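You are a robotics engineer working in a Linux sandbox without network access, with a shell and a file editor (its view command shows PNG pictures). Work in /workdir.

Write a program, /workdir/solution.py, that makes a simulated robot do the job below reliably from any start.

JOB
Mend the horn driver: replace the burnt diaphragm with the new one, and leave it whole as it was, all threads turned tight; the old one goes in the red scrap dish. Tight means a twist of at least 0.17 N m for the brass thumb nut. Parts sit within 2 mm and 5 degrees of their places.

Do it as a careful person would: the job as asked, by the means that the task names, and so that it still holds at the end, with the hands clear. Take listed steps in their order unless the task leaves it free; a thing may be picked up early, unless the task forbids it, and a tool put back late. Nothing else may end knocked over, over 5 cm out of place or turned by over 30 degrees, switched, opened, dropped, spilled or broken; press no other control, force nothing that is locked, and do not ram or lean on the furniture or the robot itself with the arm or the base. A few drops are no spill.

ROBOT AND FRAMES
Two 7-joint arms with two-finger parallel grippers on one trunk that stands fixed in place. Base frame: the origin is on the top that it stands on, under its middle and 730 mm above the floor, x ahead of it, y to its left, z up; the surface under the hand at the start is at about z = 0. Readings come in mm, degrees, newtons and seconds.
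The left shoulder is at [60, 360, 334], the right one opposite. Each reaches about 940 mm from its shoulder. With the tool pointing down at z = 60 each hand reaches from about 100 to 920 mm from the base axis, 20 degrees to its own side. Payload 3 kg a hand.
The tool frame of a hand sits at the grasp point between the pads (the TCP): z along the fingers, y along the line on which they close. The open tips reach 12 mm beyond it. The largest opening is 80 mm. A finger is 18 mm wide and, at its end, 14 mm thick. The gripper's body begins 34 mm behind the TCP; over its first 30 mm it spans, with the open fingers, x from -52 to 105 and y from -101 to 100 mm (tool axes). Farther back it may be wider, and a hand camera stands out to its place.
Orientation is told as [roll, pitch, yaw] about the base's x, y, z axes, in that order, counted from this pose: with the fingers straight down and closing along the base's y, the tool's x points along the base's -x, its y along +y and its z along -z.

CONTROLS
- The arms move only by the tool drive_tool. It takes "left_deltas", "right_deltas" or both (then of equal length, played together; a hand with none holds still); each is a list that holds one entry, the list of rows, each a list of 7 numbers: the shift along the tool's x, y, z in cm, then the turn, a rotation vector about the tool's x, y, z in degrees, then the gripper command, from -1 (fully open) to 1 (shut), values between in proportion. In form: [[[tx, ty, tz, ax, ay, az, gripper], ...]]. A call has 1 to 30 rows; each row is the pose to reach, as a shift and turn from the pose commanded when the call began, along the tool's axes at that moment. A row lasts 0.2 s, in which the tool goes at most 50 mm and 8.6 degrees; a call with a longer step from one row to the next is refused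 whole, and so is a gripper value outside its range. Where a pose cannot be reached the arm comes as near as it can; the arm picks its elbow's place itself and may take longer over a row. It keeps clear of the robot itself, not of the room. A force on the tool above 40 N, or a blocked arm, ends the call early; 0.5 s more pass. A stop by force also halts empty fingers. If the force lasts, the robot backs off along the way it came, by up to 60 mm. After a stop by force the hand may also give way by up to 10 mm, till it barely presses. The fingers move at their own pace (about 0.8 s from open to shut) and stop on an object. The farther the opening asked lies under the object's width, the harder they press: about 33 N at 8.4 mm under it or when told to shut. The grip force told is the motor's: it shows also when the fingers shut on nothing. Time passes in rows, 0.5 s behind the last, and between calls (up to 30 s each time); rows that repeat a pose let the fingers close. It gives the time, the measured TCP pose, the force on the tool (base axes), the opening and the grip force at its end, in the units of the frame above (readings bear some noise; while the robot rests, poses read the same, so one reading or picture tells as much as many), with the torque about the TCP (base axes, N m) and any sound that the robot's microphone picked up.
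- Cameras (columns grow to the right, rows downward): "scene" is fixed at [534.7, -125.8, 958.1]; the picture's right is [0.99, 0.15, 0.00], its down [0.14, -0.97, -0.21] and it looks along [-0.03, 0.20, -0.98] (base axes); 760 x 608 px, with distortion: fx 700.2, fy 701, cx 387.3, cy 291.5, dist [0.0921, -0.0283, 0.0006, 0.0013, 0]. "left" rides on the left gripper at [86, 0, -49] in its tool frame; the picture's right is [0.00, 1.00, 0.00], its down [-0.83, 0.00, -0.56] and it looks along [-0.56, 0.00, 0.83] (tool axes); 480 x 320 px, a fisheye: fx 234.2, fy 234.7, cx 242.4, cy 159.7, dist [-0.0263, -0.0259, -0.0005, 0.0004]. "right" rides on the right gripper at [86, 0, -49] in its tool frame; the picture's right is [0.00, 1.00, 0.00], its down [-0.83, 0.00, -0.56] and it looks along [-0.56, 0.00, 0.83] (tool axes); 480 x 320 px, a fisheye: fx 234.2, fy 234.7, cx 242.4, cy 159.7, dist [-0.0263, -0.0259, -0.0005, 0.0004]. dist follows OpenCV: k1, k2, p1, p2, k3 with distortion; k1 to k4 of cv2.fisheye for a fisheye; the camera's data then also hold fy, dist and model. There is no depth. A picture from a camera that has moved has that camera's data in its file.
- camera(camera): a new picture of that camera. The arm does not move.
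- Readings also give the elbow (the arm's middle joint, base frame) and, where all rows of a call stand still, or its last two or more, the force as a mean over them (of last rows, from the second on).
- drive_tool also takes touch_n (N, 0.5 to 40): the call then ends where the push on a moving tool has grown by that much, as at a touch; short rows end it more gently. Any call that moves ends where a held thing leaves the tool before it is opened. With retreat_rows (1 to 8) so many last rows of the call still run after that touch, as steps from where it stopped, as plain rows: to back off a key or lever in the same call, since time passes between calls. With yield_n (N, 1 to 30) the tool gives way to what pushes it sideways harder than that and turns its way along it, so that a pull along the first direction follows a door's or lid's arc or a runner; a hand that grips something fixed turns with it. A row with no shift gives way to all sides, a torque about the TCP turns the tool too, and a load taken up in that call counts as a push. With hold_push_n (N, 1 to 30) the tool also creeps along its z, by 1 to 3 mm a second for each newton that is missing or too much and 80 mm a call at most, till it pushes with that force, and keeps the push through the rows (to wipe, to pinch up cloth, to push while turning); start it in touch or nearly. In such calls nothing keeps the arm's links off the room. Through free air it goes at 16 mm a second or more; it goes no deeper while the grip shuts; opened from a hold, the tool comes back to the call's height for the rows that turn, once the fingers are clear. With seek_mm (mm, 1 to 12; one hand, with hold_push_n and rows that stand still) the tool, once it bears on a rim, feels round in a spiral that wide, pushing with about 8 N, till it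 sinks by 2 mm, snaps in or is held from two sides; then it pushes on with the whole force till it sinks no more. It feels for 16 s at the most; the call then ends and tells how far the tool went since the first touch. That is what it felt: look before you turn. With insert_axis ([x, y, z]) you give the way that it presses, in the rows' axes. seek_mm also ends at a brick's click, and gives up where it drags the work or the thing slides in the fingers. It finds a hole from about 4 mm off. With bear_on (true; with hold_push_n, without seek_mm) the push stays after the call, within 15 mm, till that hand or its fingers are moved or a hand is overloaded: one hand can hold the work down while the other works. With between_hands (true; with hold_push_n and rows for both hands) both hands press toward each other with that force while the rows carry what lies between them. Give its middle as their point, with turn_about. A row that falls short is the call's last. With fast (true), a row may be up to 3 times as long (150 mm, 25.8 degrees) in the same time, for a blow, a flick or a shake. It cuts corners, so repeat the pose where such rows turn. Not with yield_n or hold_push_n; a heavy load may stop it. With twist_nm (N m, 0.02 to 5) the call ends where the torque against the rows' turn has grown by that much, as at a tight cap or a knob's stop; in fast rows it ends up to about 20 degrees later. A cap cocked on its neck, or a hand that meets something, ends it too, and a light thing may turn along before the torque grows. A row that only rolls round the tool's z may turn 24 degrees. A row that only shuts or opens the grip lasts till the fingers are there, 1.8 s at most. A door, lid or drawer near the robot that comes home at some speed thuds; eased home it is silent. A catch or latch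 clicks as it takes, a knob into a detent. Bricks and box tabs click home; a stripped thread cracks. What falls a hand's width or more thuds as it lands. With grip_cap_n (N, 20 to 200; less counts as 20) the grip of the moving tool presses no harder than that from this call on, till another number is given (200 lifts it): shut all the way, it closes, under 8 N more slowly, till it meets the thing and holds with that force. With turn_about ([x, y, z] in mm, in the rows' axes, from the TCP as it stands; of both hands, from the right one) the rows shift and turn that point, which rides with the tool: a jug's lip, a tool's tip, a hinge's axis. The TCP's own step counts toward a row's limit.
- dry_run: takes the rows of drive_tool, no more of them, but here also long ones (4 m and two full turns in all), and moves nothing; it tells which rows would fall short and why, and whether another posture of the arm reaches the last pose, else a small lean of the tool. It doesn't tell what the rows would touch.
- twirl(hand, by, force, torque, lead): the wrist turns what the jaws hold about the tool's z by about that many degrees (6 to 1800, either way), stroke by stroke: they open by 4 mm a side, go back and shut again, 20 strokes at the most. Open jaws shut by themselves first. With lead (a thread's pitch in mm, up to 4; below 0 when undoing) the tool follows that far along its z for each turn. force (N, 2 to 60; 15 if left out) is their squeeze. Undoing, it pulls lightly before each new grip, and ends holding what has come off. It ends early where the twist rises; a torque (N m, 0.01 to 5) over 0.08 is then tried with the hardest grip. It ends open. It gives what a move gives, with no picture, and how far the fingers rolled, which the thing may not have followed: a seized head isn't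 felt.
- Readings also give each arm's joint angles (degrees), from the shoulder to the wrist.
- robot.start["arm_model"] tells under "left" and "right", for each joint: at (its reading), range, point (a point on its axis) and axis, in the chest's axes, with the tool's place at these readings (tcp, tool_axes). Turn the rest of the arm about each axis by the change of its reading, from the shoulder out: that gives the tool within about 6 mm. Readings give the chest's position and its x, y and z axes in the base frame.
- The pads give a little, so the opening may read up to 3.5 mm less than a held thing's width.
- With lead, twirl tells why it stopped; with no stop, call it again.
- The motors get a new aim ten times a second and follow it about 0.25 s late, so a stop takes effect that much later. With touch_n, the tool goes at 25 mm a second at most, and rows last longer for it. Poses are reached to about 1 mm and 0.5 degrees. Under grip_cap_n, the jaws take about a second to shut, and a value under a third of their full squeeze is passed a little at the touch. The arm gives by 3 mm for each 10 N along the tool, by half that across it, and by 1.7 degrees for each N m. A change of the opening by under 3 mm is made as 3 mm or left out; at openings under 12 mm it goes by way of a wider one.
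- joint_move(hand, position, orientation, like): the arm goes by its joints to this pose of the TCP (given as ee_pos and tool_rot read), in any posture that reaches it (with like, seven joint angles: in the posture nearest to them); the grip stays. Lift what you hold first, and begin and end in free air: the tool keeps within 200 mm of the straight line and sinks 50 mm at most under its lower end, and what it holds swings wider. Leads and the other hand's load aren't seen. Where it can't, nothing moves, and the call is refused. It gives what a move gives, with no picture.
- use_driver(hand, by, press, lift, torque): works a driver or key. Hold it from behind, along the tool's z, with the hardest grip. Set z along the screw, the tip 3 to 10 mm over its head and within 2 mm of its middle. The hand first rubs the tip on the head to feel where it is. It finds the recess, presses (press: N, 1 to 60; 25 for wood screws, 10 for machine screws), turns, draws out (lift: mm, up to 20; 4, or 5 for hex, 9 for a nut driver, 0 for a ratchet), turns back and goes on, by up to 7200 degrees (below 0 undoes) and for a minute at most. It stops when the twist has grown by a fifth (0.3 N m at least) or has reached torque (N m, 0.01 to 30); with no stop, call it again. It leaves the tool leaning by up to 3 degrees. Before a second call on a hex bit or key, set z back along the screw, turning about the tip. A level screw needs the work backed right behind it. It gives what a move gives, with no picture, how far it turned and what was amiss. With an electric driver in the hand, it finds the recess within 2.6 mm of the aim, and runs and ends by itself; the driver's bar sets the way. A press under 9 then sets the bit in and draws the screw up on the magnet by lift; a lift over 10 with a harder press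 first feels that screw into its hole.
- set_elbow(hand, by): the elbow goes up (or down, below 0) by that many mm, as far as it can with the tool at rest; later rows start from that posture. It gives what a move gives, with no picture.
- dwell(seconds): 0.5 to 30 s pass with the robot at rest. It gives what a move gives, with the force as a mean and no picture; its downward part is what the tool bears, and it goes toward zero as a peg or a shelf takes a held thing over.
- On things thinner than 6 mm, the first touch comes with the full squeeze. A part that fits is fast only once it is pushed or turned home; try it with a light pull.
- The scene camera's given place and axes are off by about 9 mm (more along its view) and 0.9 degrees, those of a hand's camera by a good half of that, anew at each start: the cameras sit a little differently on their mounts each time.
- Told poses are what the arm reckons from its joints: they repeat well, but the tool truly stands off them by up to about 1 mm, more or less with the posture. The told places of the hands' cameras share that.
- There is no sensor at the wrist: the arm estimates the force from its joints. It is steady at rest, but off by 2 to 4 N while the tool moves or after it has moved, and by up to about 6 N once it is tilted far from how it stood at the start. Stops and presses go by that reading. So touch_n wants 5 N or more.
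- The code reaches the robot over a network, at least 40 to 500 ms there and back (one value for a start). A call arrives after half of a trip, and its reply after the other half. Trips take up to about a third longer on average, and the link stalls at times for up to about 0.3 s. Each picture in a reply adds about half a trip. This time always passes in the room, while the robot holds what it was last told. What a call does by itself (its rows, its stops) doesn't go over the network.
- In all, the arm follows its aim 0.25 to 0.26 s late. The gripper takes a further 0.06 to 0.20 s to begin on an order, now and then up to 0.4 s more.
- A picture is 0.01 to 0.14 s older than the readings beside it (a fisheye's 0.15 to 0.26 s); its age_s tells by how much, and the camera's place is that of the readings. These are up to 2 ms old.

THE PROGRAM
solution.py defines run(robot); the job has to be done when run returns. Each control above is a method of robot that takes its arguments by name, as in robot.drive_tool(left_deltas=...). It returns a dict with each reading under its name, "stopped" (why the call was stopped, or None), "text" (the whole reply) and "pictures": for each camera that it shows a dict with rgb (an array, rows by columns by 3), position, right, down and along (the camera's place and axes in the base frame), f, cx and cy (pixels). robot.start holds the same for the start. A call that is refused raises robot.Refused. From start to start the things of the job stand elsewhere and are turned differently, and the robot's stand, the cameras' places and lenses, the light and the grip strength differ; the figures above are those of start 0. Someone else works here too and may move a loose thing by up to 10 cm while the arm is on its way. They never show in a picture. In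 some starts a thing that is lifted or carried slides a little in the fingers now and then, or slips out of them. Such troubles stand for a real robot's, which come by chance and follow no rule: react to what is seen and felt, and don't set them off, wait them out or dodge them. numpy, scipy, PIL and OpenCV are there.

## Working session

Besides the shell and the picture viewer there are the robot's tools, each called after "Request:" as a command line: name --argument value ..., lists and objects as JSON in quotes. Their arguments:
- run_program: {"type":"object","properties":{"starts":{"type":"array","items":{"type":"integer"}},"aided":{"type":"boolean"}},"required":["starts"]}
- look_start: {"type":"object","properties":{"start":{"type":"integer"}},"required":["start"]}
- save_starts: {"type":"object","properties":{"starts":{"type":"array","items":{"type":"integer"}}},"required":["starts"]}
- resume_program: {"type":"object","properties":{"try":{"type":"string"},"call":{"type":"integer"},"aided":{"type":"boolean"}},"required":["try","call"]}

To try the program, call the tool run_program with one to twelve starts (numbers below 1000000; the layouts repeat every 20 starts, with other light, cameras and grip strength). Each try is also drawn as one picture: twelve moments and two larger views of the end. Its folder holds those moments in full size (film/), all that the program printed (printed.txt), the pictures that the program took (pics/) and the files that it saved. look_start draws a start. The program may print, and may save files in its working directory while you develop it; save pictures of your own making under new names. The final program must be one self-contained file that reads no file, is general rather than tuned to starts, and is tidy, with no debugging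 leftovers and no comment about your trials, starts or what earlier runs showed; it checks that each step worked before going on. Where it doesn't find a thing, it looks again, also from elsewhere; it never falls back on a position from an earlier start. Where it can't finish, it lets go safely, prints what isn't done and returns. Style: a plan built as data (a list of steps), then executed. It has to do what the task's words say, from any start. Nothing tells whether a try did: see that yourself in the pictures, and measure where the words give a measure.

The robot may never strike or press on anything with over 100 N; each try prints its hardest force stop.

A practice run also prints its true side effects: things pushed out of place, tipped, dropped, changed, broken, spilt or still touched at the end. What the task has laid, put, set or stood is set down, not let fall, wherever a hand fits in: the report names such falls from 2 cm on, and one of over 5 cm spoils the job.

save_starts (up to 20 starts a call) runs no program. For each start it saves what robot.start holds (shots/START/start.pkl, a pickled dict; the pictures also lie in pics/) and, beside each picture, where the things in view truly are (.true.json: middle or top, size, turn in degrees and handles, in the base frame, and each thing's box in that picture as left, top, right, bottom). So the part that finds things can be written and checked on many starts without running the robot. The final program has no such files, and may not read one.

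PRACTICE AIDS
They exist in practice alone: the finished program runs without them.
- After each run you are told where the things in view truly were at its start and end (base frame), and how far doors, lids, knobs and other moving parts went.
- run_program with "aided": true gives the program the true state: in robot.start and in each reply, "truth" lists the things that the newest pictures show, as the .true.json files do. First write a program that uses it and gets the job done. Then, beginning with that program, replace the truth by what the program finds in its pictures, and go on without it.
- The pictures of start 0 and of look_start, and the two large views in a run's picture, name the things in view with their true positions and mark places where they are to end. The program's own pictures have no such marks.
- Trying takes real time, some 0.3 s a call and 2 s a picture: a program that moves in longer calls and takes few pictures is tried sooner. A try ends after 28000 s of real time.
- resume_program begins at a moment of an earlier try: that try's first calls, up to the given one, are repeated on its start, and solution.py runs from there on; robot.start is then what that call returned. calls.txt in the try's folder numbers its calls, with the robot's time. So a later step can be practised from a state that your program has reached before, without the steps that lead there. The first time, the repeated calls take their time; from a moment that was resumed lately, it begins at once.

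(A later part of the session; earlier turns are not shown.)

Request:
run_program --starts '[315,316,317,318,319,320,321,322,327,328,329,343]'

```text
start 315: the program ran to its end; ended at 1028 s after 457 calls; force stops 1, the hardest at 40 N; side effects: none; picture: runs/033_start315/film.png
truly, at the start (base frame, mm): new diaphragm middle [637.0, 49.0, 13.0], turned 77.0 degrees; driver cover middle [417.0, 7.0, 67.0], turned 45.0 degrees; brass thumb nut middle [390.0, -21.0, 86.0], turned 45.0 degrees; brass thumb nut middle [445.0, 35.0, 86.0], turned 45.0 degrees; red scrap dish top [511.0, 152.0, 13.0], turned -143.0 degrees; horn driver leaflet middle [238.0, 261.0, 133.0], turned 36.0 degrees; red scrap dish middle [511.0, 152.0, 20.0], turned -143.0 degrees; orange cloth middle [492.0, 518.0, 19.0], its own corners [[582.0, 475.0, 1.0], [563.0, 558.0, 1.0], [448.0, 513.0, 23.0], [507.0, 464.0, 1.0]], 22% lying open; horn driver magnet middle [417.0, 7.0, 51.0], turned 45.0 degrees; driver repair board middle [421.0, 3.0, 8.0], turned 45.0 degrees
truly, at the end (base frame, mm): new diaphragm middle [416.0, 7.0, 58.0], turned 170.0 degrees; driver cover middle [416.0, 8.0, 67.0], turned 45.0 degrees; brass thumb nut middle [388.0, -20.0, 86.0], turned -76.0 degrees; brass thumb nut middle [444.0, 34.0, 86.0], turned -19.0 degrees; burnt diaphragm middle [511.0, 152.0, 22.0], turned 39.0 degrees; red scrap dish top [510.0, 152.0, 13.0], turned -143.0 degrees; horn driver magnet middle [416.0, 7.0, 51.0], turned 45.0 degrees; driver repair board middle [419.0, 3.0, 8.0], turned 45.0 degrees; red scrap dish middle [510.0, 152.0, 20.0], turned -143.0 degrees; horn driver leaflet middle [238.0, 261.0, 133.0], turned 36.0 degrees; orange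 cloth middle [492.0, 518.0, 19.0], its own corners [[582.0, 475.0, 1.0], [563.0, 558.0, 1.0], [448.0, 513.0, 23.0], [507.0, 464.0, 1.0]], 22% lying open
seat far nut: the far nut is no longer where it was
The horn driver is mended.

start 316: the program ran to its end; ended at 1052 s after 426 calls; force stops 1, the hardest at 40 N; side effects: none; picture: runs/033_start316/film.png
truly, at the start (base frame, mm): new diaphragm middle [642.0, 51.0, 13.0], turned 108.0 degrees; driver cover middle [417.0, 7.0, 67.0], turned 45.0 degrees; brass thumb nut middle [390.0, -21.0, 86.0], turned 45.0 degrees; brass thumb nut middle [445.0, 35.0, 86.0], turned 45.0 degrees; red scrap dish top [542.0, 146.0, 13.0], turned -70.0 degrees; red scrap dish middle [542.0, 146.0, 20.0], turned -70.0 degrees; horn driver leaflet middle [260.0, 248.0, 133.0], turned 57.0 degrees; horn driver magnet middle [417.0, 7.0, 51.0], turned 45.0 degrees; orange cloth middle [492.0, 518.0, 19.0], its own corners [[582.0, 475.0, 1.0], [563.0, 558.0, 1.0], [448.0, 513.0, 23.0], [507.0, 464.0, 1.0]], 22% lying open; driver repair board middle [421.0, 3.0, 8.0], turned 45.0 degrees
truly, at the end (base frame, mm): new diaphragm middle [417.0, 8.0, 58.0], turned -161.0 degrees; driver cover middle [417.0, 8.0, 67.0], turned 44.0 degrees; brass thumb nut middle [389.0, -20.0, 86.0], turned -79.0 degrees; brass thumb nut middle [445.0, 35.0, 86.0], turned -80.0 degrees; burnt diaphragm middle [543.0, 147.0, 22.0], turned 111.0 degrees; red scrap dish top [542.0, 146.0, 13.0], turned -70.0 degrees; horn driver magnet middle [417.0, 8.0, 51.0], turned 44.0 degrees; driver repair board middle [421.0, 4.0, 8.0], turned 45.0 degrees; red scrap dish middle [542.0, 146.0, 20.0], turned -70.0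 degrees; horn driver leaflet middle [260.0, 248.0, 133.0], turned 57.0 degrees; orange cloth middle [492.0, 518.0, 19.0], its own corners [[582.0, 475.0, 1.0], [563.0, 558.0, 1.0], [448.0, 513.0, 23.0], [507.0, 464.0, 1.0]], 22% lying open
The horn driver is mended.

start 317: the program ran to its end; ended at 982 s after 404 calls; force stops 0; side effects: none; picture: runs/033_start317/film.png
truly, at the start (base frame, mm): new diaphragm middle [641.0, 51.0, 13.0], turned -118.0 degrees; driver cover middle [417.0, 7.0, 67.0], turned 45.0 degrees; brass thumb nut middle [390.0, -21.0, 86.0], turned 45.0 degrees; brass thumb nut middle [445.0, 35.0, 86.0], turned 45.0 degrees; red scrap dish top [575.0, 158.0, 13.0], turned 45.0 degrees; red scrap dish middle [575.0, 158.0, 20.0], turned 45.0 degrees; orange cloth middle [492.0, 518.0, 19.0], its own corners [[582.0, 475.0, 1.0], [563.0, 558.0, 1.0], [448.0, 513.0, 23.0], [507.0, 464.0, 1.0]], 22% lying open; horn driver magnet middle [417.0, 7.0, 51.0], turned 45.0 degrees; driver repair board middle [421.0, 3.0, 8.0], turned 45.0 degrees; horn driver leaflet middle [224.0, 227.0, 133.0], turned 47.0 degrees
truly, at the end (base frame, mm): new diaphragm middle [418.0, 8.0, 58.0], turned -28.0 degrees; driver cover middle [418.0, 7.0, 67.0], turned 45.0 degrees; brass thumb nut middle [390.0, -20.0, 86.0], turned -76.0 degrees; brass thumb nut middle [445.0, 35.0, 86.0], turned -78.0 degrees; burnt diaphragm middle [576.0, 158.0, 22.0], turned 45.0 degrees; red scrap dish top [575.0, 158.0, 13.0], turned 45.0 degrees; horn driver magnet middle [418.0, 7.0, 51.0], turned 45.0 degrees; driver repair board middle [421.0, 4.0, 8.0], turned 45.0 degrees; red scrap dish middle [575.0, 158.0, 20.0], turned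 45.0 degrees; horn driver leaflet middle [224.0, 227.0, 133.0], turned 47.0 degrees; orange cloth middle [492.0, 518.0, 19.0], its own corners [[582.0, 475.0, 1.0], [563.0, 558.0, 1.0], [448.0, 513.0, 23.0], [507.0, 464.0, 1.0]], 22% lying open
The horn driver is mended.

start 318: the program ran to its end; ended at 896 s after 403 calls; force stops 0; side effects: none; picture: runs/033_start318/film.png
truly, at the start (base frame, mm): new diaphragm middle [541.0, 60.0, 19.0], turned 45.0 degrees; driver cover middle [417.0, 7.0, 67.0], turned 45.0 degrees; brass thumb nut middle [390.0, -21.0, 86.0], turned 45.0 degrees; brass thumb nut middle [445.0, 35.0, 86.0], turned 45.0 degrees; red scrap dish top [575.0, 158.0, 13.0], turned 45.0 degrees; red scrap dish middle [575.0, 158.0, 20.0], turned 45.0 degrees; horn driver leaflet middle [277.0, 283.0, 133.0], turned 57.0 degrees; orange cloth middle [491.0, 519.0, 19.0], its own corners [[582.0, 476.0, 1.0], [563.0, 558.0, 1.0], [447.0, 513.0, 23.0], [507.0, 464.0, 1.0]], 22% lying open; horn driver magnet middle [417.0, 7.0, 51.0], turned 45.0 degrees; driver repair board middle [421.0, 4.0, 8.0], turned 45.0 degrees
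truly, at the end (base frame, mm): new diaphragm middle [416.0, 7.0, 58.0], turned -90.0 degrees; driver cover middle [416.0, 7.0, 67.0], turned 45.0 degrees; brass thumb nut middle [388.0, -21.0, 86.0], turned -94.0 degrees; brass thumb nut middle [444.0, 34.0, 86.0], turned -102.0 degrees; burnt diaphragm middle [575.0, 159.0, 22.0], turned 48.0 degrees; red scrap dish top [574.0, 157.0, 13.0], turned 45.0 degrees; horn driver magnet middle [416.0, 7.0, 51.0], turned 45.0 degrees; driver repair board middle [420.0, 3.0, 8.0], turned 45.0 degrees; red scrap dish middle [574.0, 157.0, 20.0], turned 45.0 degrees; horn driver leaflet middle [277.0, 283.0, 133.0], turned 57.0 degrees; orange cloth middle [491.0, 519.0, 19.0], its own corners [[582.0, 476.0, 1.0], [563.0, 558.0, 1.0], [447.0, 513.0, 23.0], [507.0, 464.0, 1.0]], 22% lying open
The horn driver is mended.

start 319: the program ran to its end; ended at 1184 s after 443 calls; force stops 1, the hardest at 40 N; side effects: none; picture: runs/033_start319/film.png
truly, at the start (base frame, mm): new diaphragm middle [573.0, 20.0, 18.0], turned 124.0 degrees; driver cover middle [417.0, 7.0, 67.0], turned 45.0 degrees; brass thumb nut middle [390.0, -21.0, 86.0], turned 45.0 degrees; brass thumb nut middle [445.0, 35.0, 86.0], turned 45.0 degrees; red scrap dish top [575.0, 158.0, 13.0], turned 45.0 degrees; red scrap dish middle [575.0, 158.0, 20.0], turned 45.0 degrees; horn driver leaflet middle [238.0, 233.0, 133.0], turned 61.0 degrees; horn driver magnet middle [417.0, 7.0, 51.0], turned 45.0 degrees; driver repair board middle [421.0, 3.0, 8.0], turned 45.0 degrees; orange cloth middle [492.0, 518.0, 19.0], its own corners [[582.0, 475.0, 1.0], [563.0, 558.0, 1.0], [448.0, 513.0, 23.0], [507.0,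 464.0, 1.0]], 22% lying open
truly, at the end (base frame, mm): new diaphragm middle [415.0, 6.0, 58.0], turned 22.0 degrees; driver cover middle [415.0, 6.0, 67.0], turned 45.0 degrees; brass thumb nut middle [387.0, -21.0, 86.0], turned -90.0 degrees; brass thumb nut middle [442.0, 33.0, 86.0], turned -87.0 degrees; burnt diaphragm middle [573.0, 157.0, 22.0], turned 46.0 degrees; red scrap dish top [572.0, 156.0, 13.0], turned 45.0 degrees; horn driver magnet middle [415.0, 6.0, 51.0], turned 45.0 degrees; driver repair board middle [418.0, 2.0, 8.0], turned 45.0 degrees; horn driver leaflet middle [238.0, 233.0, 133.0], turned 61.0 degrees; red scrap dish middle [572.0, 156.0, 20.0], turned 45.0 degrees; orange cloth middle [492.0, 518.0, 19.0], its own corners [[582.0, 475.0, 1.0], [563.0, 558.0, 1.0], [448.0, 513.0, 23.0], [507.0, 464.0, 1.0]], 22% lying open
seat felt pad: the felt pad does not go into its place
The horn driver is mended.

start 320: the program ran to its end; ended at 963 s after 410 calls; force stops 0; side effects: none; picture: runs/033_start320/film.png
truly, at the start (base frame, mm): new diaphragm middle [563.0, 27.0, 18.0], turned -121.0 degrees; driver cover middle [417.0, 7.0, 67.0], turned 45.0 degrees; brass thumb nut middle [390.0, -21.0, 86.0], turned 45.0 degrees; brass thumb nut middle [445.0, 35.0, 86.0], turned 45.0 degrees; red scrap dish top [575.0, 158.0, 13.0], turned 45.0 degrees; red scrap dish middle [575.0, 158.0, 20.0], turned 45.0 degrees; horn driver leaflet middle [292.0, 289.0, 133.0], turned 41.0 degrees; horn driver magnet middle [417.0, 7.0, 51.0], turned 45.0 degrees; driver repair board middle [421.0, 4.0, 8.0], turned 45.0 degrees; orange cloth middle [491.0, 519.0, 19.0], its own corners [[582.0, 476.0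, 1.0], [563.0, 558.0, 1.0], [447.0, 513.0, 23.0], [507.0, 464.0, 1.0]], 22% lying open
truly, at the end (base frame, mm): new diaphragm middle [419.0, 7.0, 58.0], turned 135.0 degrees; driver cover middle [418.0, 7.0, 67.0], turned 45.0 degrees; brass thumb nut middle [391.0, -20.0, 86.0], turned -85.0 degrees; brass thumb nut middle [446.0, 34.0, 86.0], turned -84.0 degrees; burnt diaphragm middle [578.0, 157.0, 22.0], turned 45.0 degrees; red scrap dish top [576.0, 157.0, 13.0], turned 45.0 degrees; horn driver magnet middle [419.0, 7.0, 51.0], turned 45.0 degrees; driver repair board middle [422.0, 3.0, 8.0], turned 45.0 degrees; red scrap dish middle [576.0, 157.0, 20.0], turned 45.0 degrees; horn driver leaflet middle [292.0, 289.0, 133.0], turned 41.0 degrees; orange cloth middle [491.0, 519.0, 19.0], its own corners [[582.0, 476.0, 1.0], [563.0, 558.0, 1.0], [447.0, 513.0, 23.0], [507.0, 464.0, 1.0]], 22% lying open
The horn driver is mended.

start 321: the program ran to its end; ended at 1101 s after 413 calls; force stops 2, the hardest at 40 N; side effects: none; picture: runs/033_start321/film.png
truly, at the start (base frame, mm): new diaphragm middle [605.0, -13.0, 9.0], turned 69.0 degrees; driver cover middle [417.0, 7.0, 67.0], turned 45.0 degrees; brass thumb nut middle [390.0, -21.0, 86.0], turned 45.0 degrees; brass thumb nut middle [445.0, 35.0, 86.0], turned 45.0 degrees; red scrap dish top [575.0, 158.0, 13.0], turned 45.0 degrees; horn driver leaflet middle [272.0, 269.0, 133.0], turned 52.0 degrees; red scrap dish middle [575.0, 158.0, 20.0], turned 45.0 degrees; horn driver magnet middle [417.0, 7.0, 51.0], turned 45.0 degrees; driver repair board middle [421.0, 4.0, 8.0], turned 45.0 degrees
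truly, at the end (base frame, mm): new diaphragm middle [417.0, 6.0, 58.0], turned -4.0 degrees; driver cover middle [417.0, 7.0, 67.0], turned 44.0 degrees; brass thumb nut middle [388.0, -20.0, 86.0], turned -88.0 degrees; brass thumb nut middle [444.0, 34.0, 86.0], turned -86.0 degrees; burnt diaphragm middle [574.0, 159.0, 22.0], turned 45.0 degrees; red scrap dish top [574.0, 157.0, 13.0], turned 45.0 degrees; horn driver magnet middle [416.0, 7.0, 51.0], turned 44.0 degrees; driver repair board middle [420.0, 3.0, 8.0], turned 45.0 degrees; red scrap dish middle [574.0, 157.0, 20.0], turned 45.0 degrees; horn driver leaflet middle [272.0, 269.0, 133.0], turned 52.0 degrees; orange cloth middle [491.0, 519.0, 19.0], its own corners [[582.0, 476.0, 1.0], [563.0, 558.0, 1.0], [447.0, 513.0, 23.0], [507.0, 464.0, 1.0]], 22% lying open
seat new diaphragm: the new diaphragm is no longer where it was
The horn driver is mended.

start 322: the program ran to its end; ended at 927 s after 409 calls; force stops 1, the hardest at 40 N; side effects: none; picture: runs/033_start322/film.png
truly, at the start (base frame, mm): new diaphragm middle [633.0, 48.0, 14.0], turned -173.0 degrees; driver cover middle [417.0, 7.0, 67.0], turned 45.0 degrees; brass thumb nut middle [390.0, -21.0, 86.0], turned 45.0 degrees; brass thumb nut middle [445.0, 35.0, 86.0], turned 45.0 degrees; red scrap dish top [575.0, 158.0, 13.0], turned 45.0 degrees; red scrap dish middle [575.0, 158.0, 20.0], turned 45.0 degrees; horn driver leaflet middle [296.0, 298.0, 133.0], turned 34.0 degrees; orange cloth middle [492.0, 518.0, 19.0], its own corners [[582.0, 475.0, 1.0], [563.0, 558.0, 1.0], [448.0, 513.0, 23.0], [507.0, 464.0, 1.0]], 22% lying open
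truly, at the end (base frame, mm): new diaphragm middle [412.0, 6.0, 58.0], turned -89.0 degrees; driver cover middle [411.0, 7.0, 67.0], turned 45.0 degrees; brass thumb nut middle [384.0, -22.0, 86.0], turned -82.0 degrees; brass thumb nut middle [439.0, 34.0, 86.0], turned -93.0 degrees; burnt diaphragm middle [569.0, 157.0, 22.0], turned 43.0 degrees; red scrap dish top [570.0, 157.0, 13.0], turned 45.0 degrees; horn driver magnet middle [411.0, 6.0, 51.0], turned 45.0 degrees; driver repair board middle [415.0, 2.0, 8.0], turned 45.0 degrees; red scrap dish middle [570.0, 157.0, 20.0], turned 45.0 degrees; horn driver leaflet middle [296.0, 298.0, 133.0], turned 34.0 degrees; orange cloth middle [492.0, 518.0, 19.0], its own corners [[582.0, 475.0, 1.0], [563.0, 558.0, 1.0], [448.0, 513.0, 23.0], [507.0, 464.0, 1.0]], 22% lying open
seat felt pad: the felt pad slipped out of the fingers
The horn driver is mended.

start 327: the program ran to its end; ended at 958 s after 417 calls; force stops 0; side effects: none; picture: runs/033_start327/film.png
truly, at the start (base frame, mm): new diaphragm middle [598.0, -10.0, 9.0], turned -20.0 degrees; driver cover middle [417.0, 7.0, 67.0], turned 45.0 degrees; brass thumb nut middle [390.0, -21.0, 86.0], turned 45.0 degrees; brass thumb nut middle [445.0, 35.0, 86.0], turned 45.0 degrees; red scrap dish top [575.0, 158.0, 13.0], turned 45.0 degrees; red scrap dish middle [575.0, 158.0, 20.0], turned 45.0 degrees; horn driver magnet middle [417.0, 7.0, 51.0], turned 45.0 degrees; driver repair board middle [421.0, 3.0, 8.0], turned 45.0 degrees; orange cloth middle [492.0, 518.0, 19.0], its own corners [[582.0, 475.0, 1.0], [563.0, 558.0, 1.0], [448.0, 513.0, 23.0], [507.0, 464.0, 1.0]], 22% lying open; horn driver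 leaflet middle [272.0, 261.0, 133.0], turned 58.0 degrees
truly, at the end (base frame, mm): new diaphragm middle [419.0, 8.0, 58.0], turned 54.0 degrees; driver cover middle [419.0, 8.0, 67.0], turned 45.0 degrees; brass thumb nut middle [391.0, -20.0, 86.0], turned -78.0 degrees; brass thumb nut middle [446.0, 35.0, 86.0], turned -81.0 degrees; burnt diaphragm middle [577.0, 159.0, 22.0], turned 45.0 degrees; red scrap dish top [576.0, 158.0, 13.0], turned 45.0 degrees; horn driver magnet middle [418.0, 8.0, 51.0], turned 45.0 degrees; driver repair board middle [422.0, 4.0, 8.0], turned 45.0 degrees; red scrap dish middle [576.0, 158.0, 20.0], turned 45.0 degrees; horn driver leaflet middle [272.0, 261.0, 133.0], turned 58.0 degrees; orange cloth middle [492.0, 518.0, 19.0], its own corners [[582.0, 475.0, 1.0], [563.0, 558.0, 1.0], [448.0, 513.0, 23.0], [507.0, 464.0, 1.0]], 22% lying open
The horn driver is mended.

start 328: the program ran to its end; ended at 1079 s after 414 calls; force stops 0; side effects: none; picture: runs/033_start328/film.png
truly, at the start (base frame, mm): new diaphragm middle [619.0, -1.0, 9.0], turned 14.0 degrees; driver cover middle [417.0, 7.0, 67.0], turned 45.0 degrees; brass thumb nut middle [390.0, -21.0, 86.0], turned 45.0 degrees; brass thumb nut middle [445.0, 35.0, 86.0], turned 45.0 degrees; red scrap dish top [530.0, 158.0, 13.0], turned 1.0 degrees; red scrap dish middle [530.0, 158.0, 20.0], turned 1.0 degrees; horn driver leaflet middle [264.0, 284.0, 133.0], turned 53.0 degrees; horn driver magnet middle [417.0, 7.0, 51.0], turned 45.0 degrees; driver repair board middle [421.0, 3.0, 8.0], turned 45.0 degrees; orange cloth middle [492.0, 518.0, 19.0], its own corners [[582.0, 475.0, 1.0], [563.0, 558.0, 1.0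], [448.0, 513.0, 23.0], [507.0, 464.0, 1.0]], 22% lying open
truly, at the end (base frame, mm): new diaphragm middle [418.0, 6.0, 58.0], turned -46.0 degrees; driver cover middle [418.0, 6.0, 67.0], turned 44.0 degrees; brass thumb nut middle [389.0, -21.0, 86.0], turned -81.0 degrees; brass thumb nut middle [445.0, 34.0, 86.0], turned -78.0 degrees; burnt diaphragm middle [531.0, 158.0, 22.0], turned -1.0 degrees; red scrap dish top [531.0, 158.0, 13.0], turned 1.0 degrees; horn driver magnet middle [417.0, 6.0, 51.0], turned 45.0 degrees; driver repair board middle [420.0, 3.0, 8.0], turned 45.0 degrees; red scrap dish middle [531.0, 158.0, 20.0], turned 1.0 degrees; horn driver leaflet middle [264.0, 284.0, 133.0], turned 53.0 degrees; orange cloth middle [492.0, 518.0, 19.0], its own corners [[582.0, 475.0, 1.0], [563.0, 558.0, 1.0], [448.0, 513.0, 23.0], [507.0, 464.0, 1.0]], 22% lying open
The horn driver is mended.

start 329: the program ran to its end; ended at 1005 s after 446 calls; force stops 0; side effects: none; picture: runs/033_start329/film.png
truly, at the start (base frame, mm): new diaphragm middle [566.0, 33.0, 18.0], turned 4.0 degrees; driver cover middle [417.0, 7.0, 67.0], turned 45.0 degrees; brass thumb nut middle [390.0, -21.0, 86.0], turned 45.0 degrees; brass thumb nut middle [445.0, 35.0, 86.0], turned 45.0 degrees; red scrap dish top [575.0, 158.0, 13.0], turned 45.0 degrees; horn driver leaflet middle [260.0, 276.0, 133.0], turned 46.0 degrees; red scrap dish middle [575.0, 158.0, 20.0], turned 45.0 degrees; orange cloth middle [491.0, 519.0, 19.0], its own corners [[582.0, 476.0, 1.0], [563.0, 558.0, 1.0], [447.0, 513.0, 23.0], [507.0, 464.0, 1.0]], 22% lying open; horn driver magnet middle [417.0, 7.0, 51.0], turned 45.0 degrees; driver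 repair board middle [421.0, 4.0, 8.0], turned 45.0 degrees
truly, at the end (base frame, mm): new diaphragm middle [418.0, 6.0, 58.0], turned -101.0 degrees; driver cover middle [417.0, 6.0, 67.0], turned 45.0 degrees; brass thumb nut middle [390.0, -22.0, 86.0], turned -85.0 degrees; brass thumb nut middle [445.0, 33.0, 86.0], turned -104.0 degrees; burnt diaphragm middle [576.0, 157.0, 22.0], turned 45.0 degrees; red scrap dish top [576.0, 157.0, 13.0], turned 45.0 degrees; horn driver magnet middle [417.0, 6.0, 51.0], turned 45.0 degrees; driver repair board middle [422.0, 2.0, 8.0], turned 45.0 degrees; red scrap dish middle [576.0, 157.0, 20.0], turned 45.0 degrees; horn driver leaflet middle [260.0, 276.0, 133.0], turned 46.0 degrees; orange cloth middle [491.0, 519.0, 19.0], its own corners [[582.0, 476.0, 1.0], [563.0, 558.0, 1.0], [447.0, 513.0, 23.0], [507.0, 464.0, 1.0]], 22% lying open
seat cover: the cover slipped out of the fingers
The horn driver is mended.

start 343: the program ran to its end; ended at 936 s after 407 calls; force stops 0; side effects: none; picture: runs/033_start343/film.png
truly, at the start (base frame, mm): new diaphragm middle [582.0, 19.0, 18.0], turned 65.0 degrees; driver cover middle [417.0, 7.0, 67.0], turned 45.0 degrees; brass thumb nut middle [390.0, -21.0, 86.0], turned 45.0 degrees; brass thumb nut middle [445.0, 35.0, 86.0], turned 45.0 degrees; red scrap dish top [509.0, 144.0, 13.0], turned -145.0 degrees; red scrap dish middle [509.0, 144.0, 20.0], turned -145.0 degrees; horn driver magnet middle [417.0, 7.0, 51.0], turned 45.0 degrees; driver repair board middle [421.0, 3.0, 8.0], turned 45.0 degrees; orange cloth middle [492.0, 518.0, 19.0], its own corners [[582.0, 475.0, 1.0], [563.0, 558.0, 1.0], [448.0, 513.0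, 23.0], [507.0, 464.0, 1.0]], 22% lying open; horn driver leaflet middle [247.0, 231.0, 133.0], turned 33.0 degrees
truly, at the end (base frame, mm): new diaphragm middle [417.0, 8.0, 58.0], turned 94.0 degrees; driver cover middle [418.0, 8.0, 67.0], turned 44.0 degrees; brass thumb nut middle [390.0, -20.0, 86.0], turned -95.0 degrees; brass thumb nut middle [445.0, 35.0, 86.0], turned -79.0 degrees; burnt diaphragm middle [510.0, 145.0, 22.0], turned 29.0 degrees; red scrap dish top [509.0, 145.0, 13.0], turned -145.0 degrees; horn driver magnet middle [417.0, 8.0, 51.0], turned 45.0 degrees; driver repair board middle [421.0, 4.0, 8.0], turned 45.0 degrees; red scrap dish middle [509.0, 145.0, 20.0], turned -145.0 degrees; horn driver leaflet middle [247.0, 231.0, 133.0], turned 33.0 degrees; orange cloth middle [492.0, 518.0, 19.0], its own corners [[582.0, 475.0, 1.0], [563.0, 558.0, 1.0], [448.0, 513.0, 23.0], [507.0, 464.0, 1.0]], 22% lying open
seat near nut: the near nut is no longer where it was
The horn driver is mended.
```

```bash
cd /workdir && cmp solution.py runs/033_start315/solution.py && echo same; wc -l solution.py; python3 -m py_compile solution.py && echo ok; grep -nE "open\(|imwrite|imread|pickle|truth|np\.save|np\.load" solution.py; ls runs | tail -30; for d in runs/031_* runs/033_*; do echo "== $d"; tail -n 12 $d/printed.txt; done | head -330
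```

```text
same
1543 solution.py
ok
028_start215
029_start212
030_start212
031_start304
031_start305
031_start306
031_start307
031_start308
031_start309
031_start310
031_start311
031_start312
031_start313
031_start314
031_start323
032_start307
032_start308
032_start309
033_start315
033_start316
033_start317
033_start318
033_start319
033_start320
033_start321
033_start322
033_start327
033_start328
033_start329
033_start343
== runs/031_start304
The horn driver is mended.
== runs/031_start305
The horn driver is mended.
== runs/031_start306
The horn driver is mended.
== runs/031_start307
inspect burnt diaphragm: the burnt diaphragm was not found
The horn driver is mended.
== runs/031_start308
park near nut: the near nut does not lie flat on the bench
The horn driver is mended.
== runs/031_start309
seat new diaphragm: the new diaphragm does not sit in its place
The horn driver is mended.
== runs/031_start310
The horn driver is mended.
== runs/031_start311
seat near nut: the near nut is no longer where it was
The horn driver is mended.
== runs/031_start312
The horn driver is mended.
== runs/031_start313
The horn driver is mended.
== runs/031_start314
seat felt pad: the felt pad is no longer where it was
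The horn driver is mended.
== runs/031_start323
The horn driver is mended.
== runs/033_start315
seat far nut: the far nut is no longer where it was
The horn driver is mended.
== runs/033_start316
The horn driver is mended.
== runs/033_start317
The horn driver is mended.
== runs/033_start318
The horn driver is mended.
== runs/033_start319
seat felt pad: the felt pad does not go into its place
The horn driver is mended.
== runs/033_start320
The horn driver is mended.
== runs/033_start321
seat new diaphragm: the new diaphragm is no longer where it was
The horn driver is mended.
== runs/033_start322
seat felt pad: the felt pad slipped out of the fingers
The horn driver is mended.
== runs/033_start327
The horn driver is mended.
== runs/033_start328
The horn driver is mended.
== runs/033_start329
seat cover: the cover slipped out of the fingers
The horn driver is mended.
== runs/033_start343
seat near nut: the near nut is no longer where it was
The horn driver is mended.
```

View /workdir/runs/033_start322/film.png

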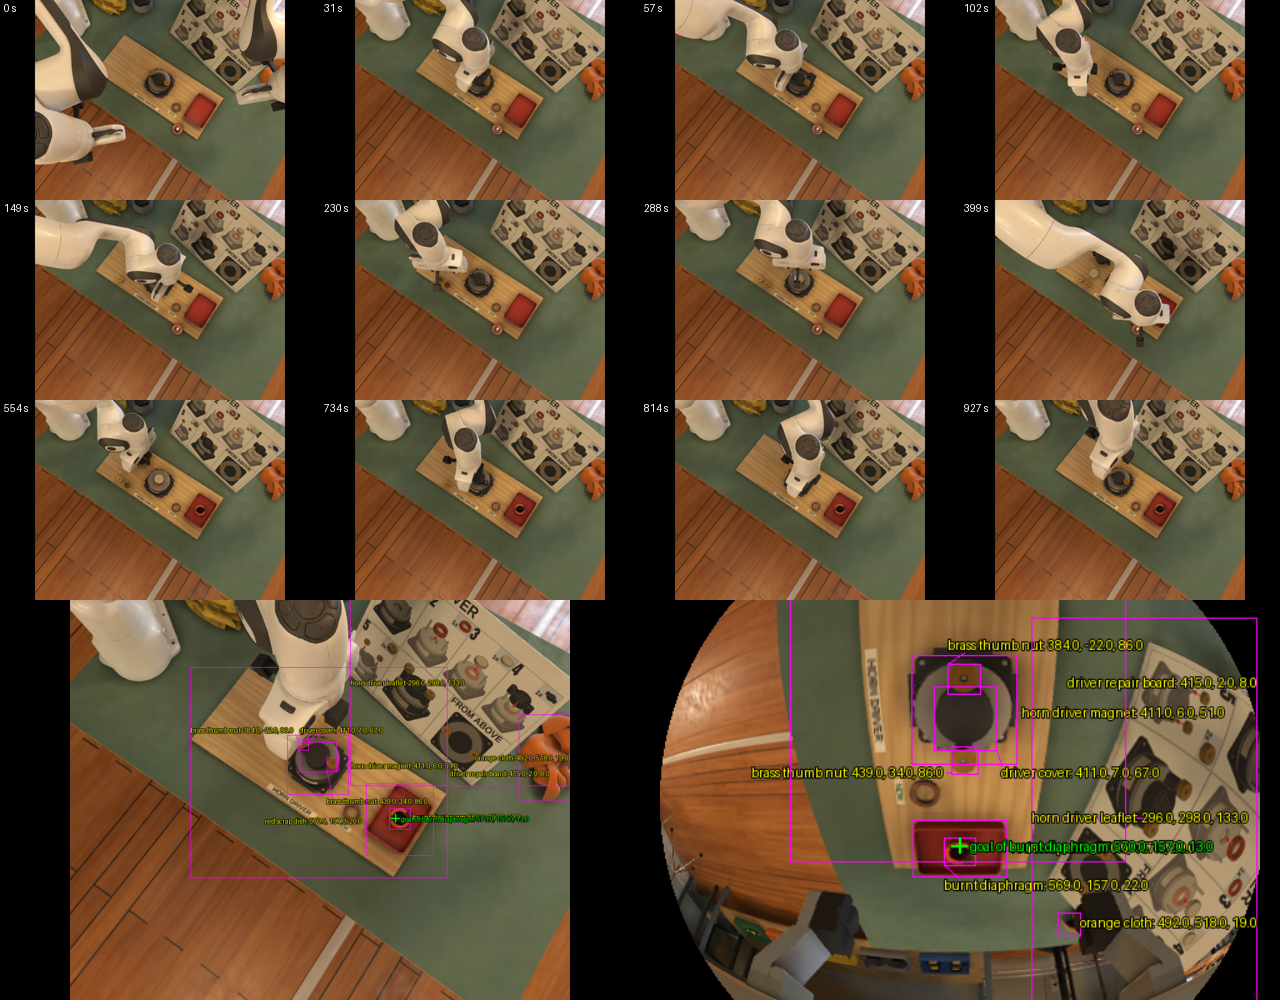

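```bash
cd /workdir && ls runs/033_start322; head -n 8 runs/033_start322/calls.txt | cut -c1-260; echo; for d in runs/031_* runs/033_*; do cmp -s solution.py $d/solution.py || echo "DIFFERENT FILE $d"; done; cat runs/031_*/calls.txt runs/033_*/calls.txt | sed -E 's/[-0-9.]+/#/g' | cut -c1-160 | sort | uniq -c | sort -rn | head -40; echo; grep -iE "force|block" runs/031_*/calls.txt runs/033_*/calls.txt | grep -iE "stop|above|block" | cut -c1-260 | head -40
```

```text
calls.txt
film
film.png
pics
printed.txt
solution.py
1 1.6 s drive_tool
2 3.8 s drive_tool
3 4.5 s drive_tool
4 5.5 s drive_tool
5 5.5 s camera
6 8.9 s drive_tool
7 9.0 s camera
8 10.8 s drive_tool

   7904 # # s drive_tool
   2236 # # s camera
      2 # # s set_elbow
```

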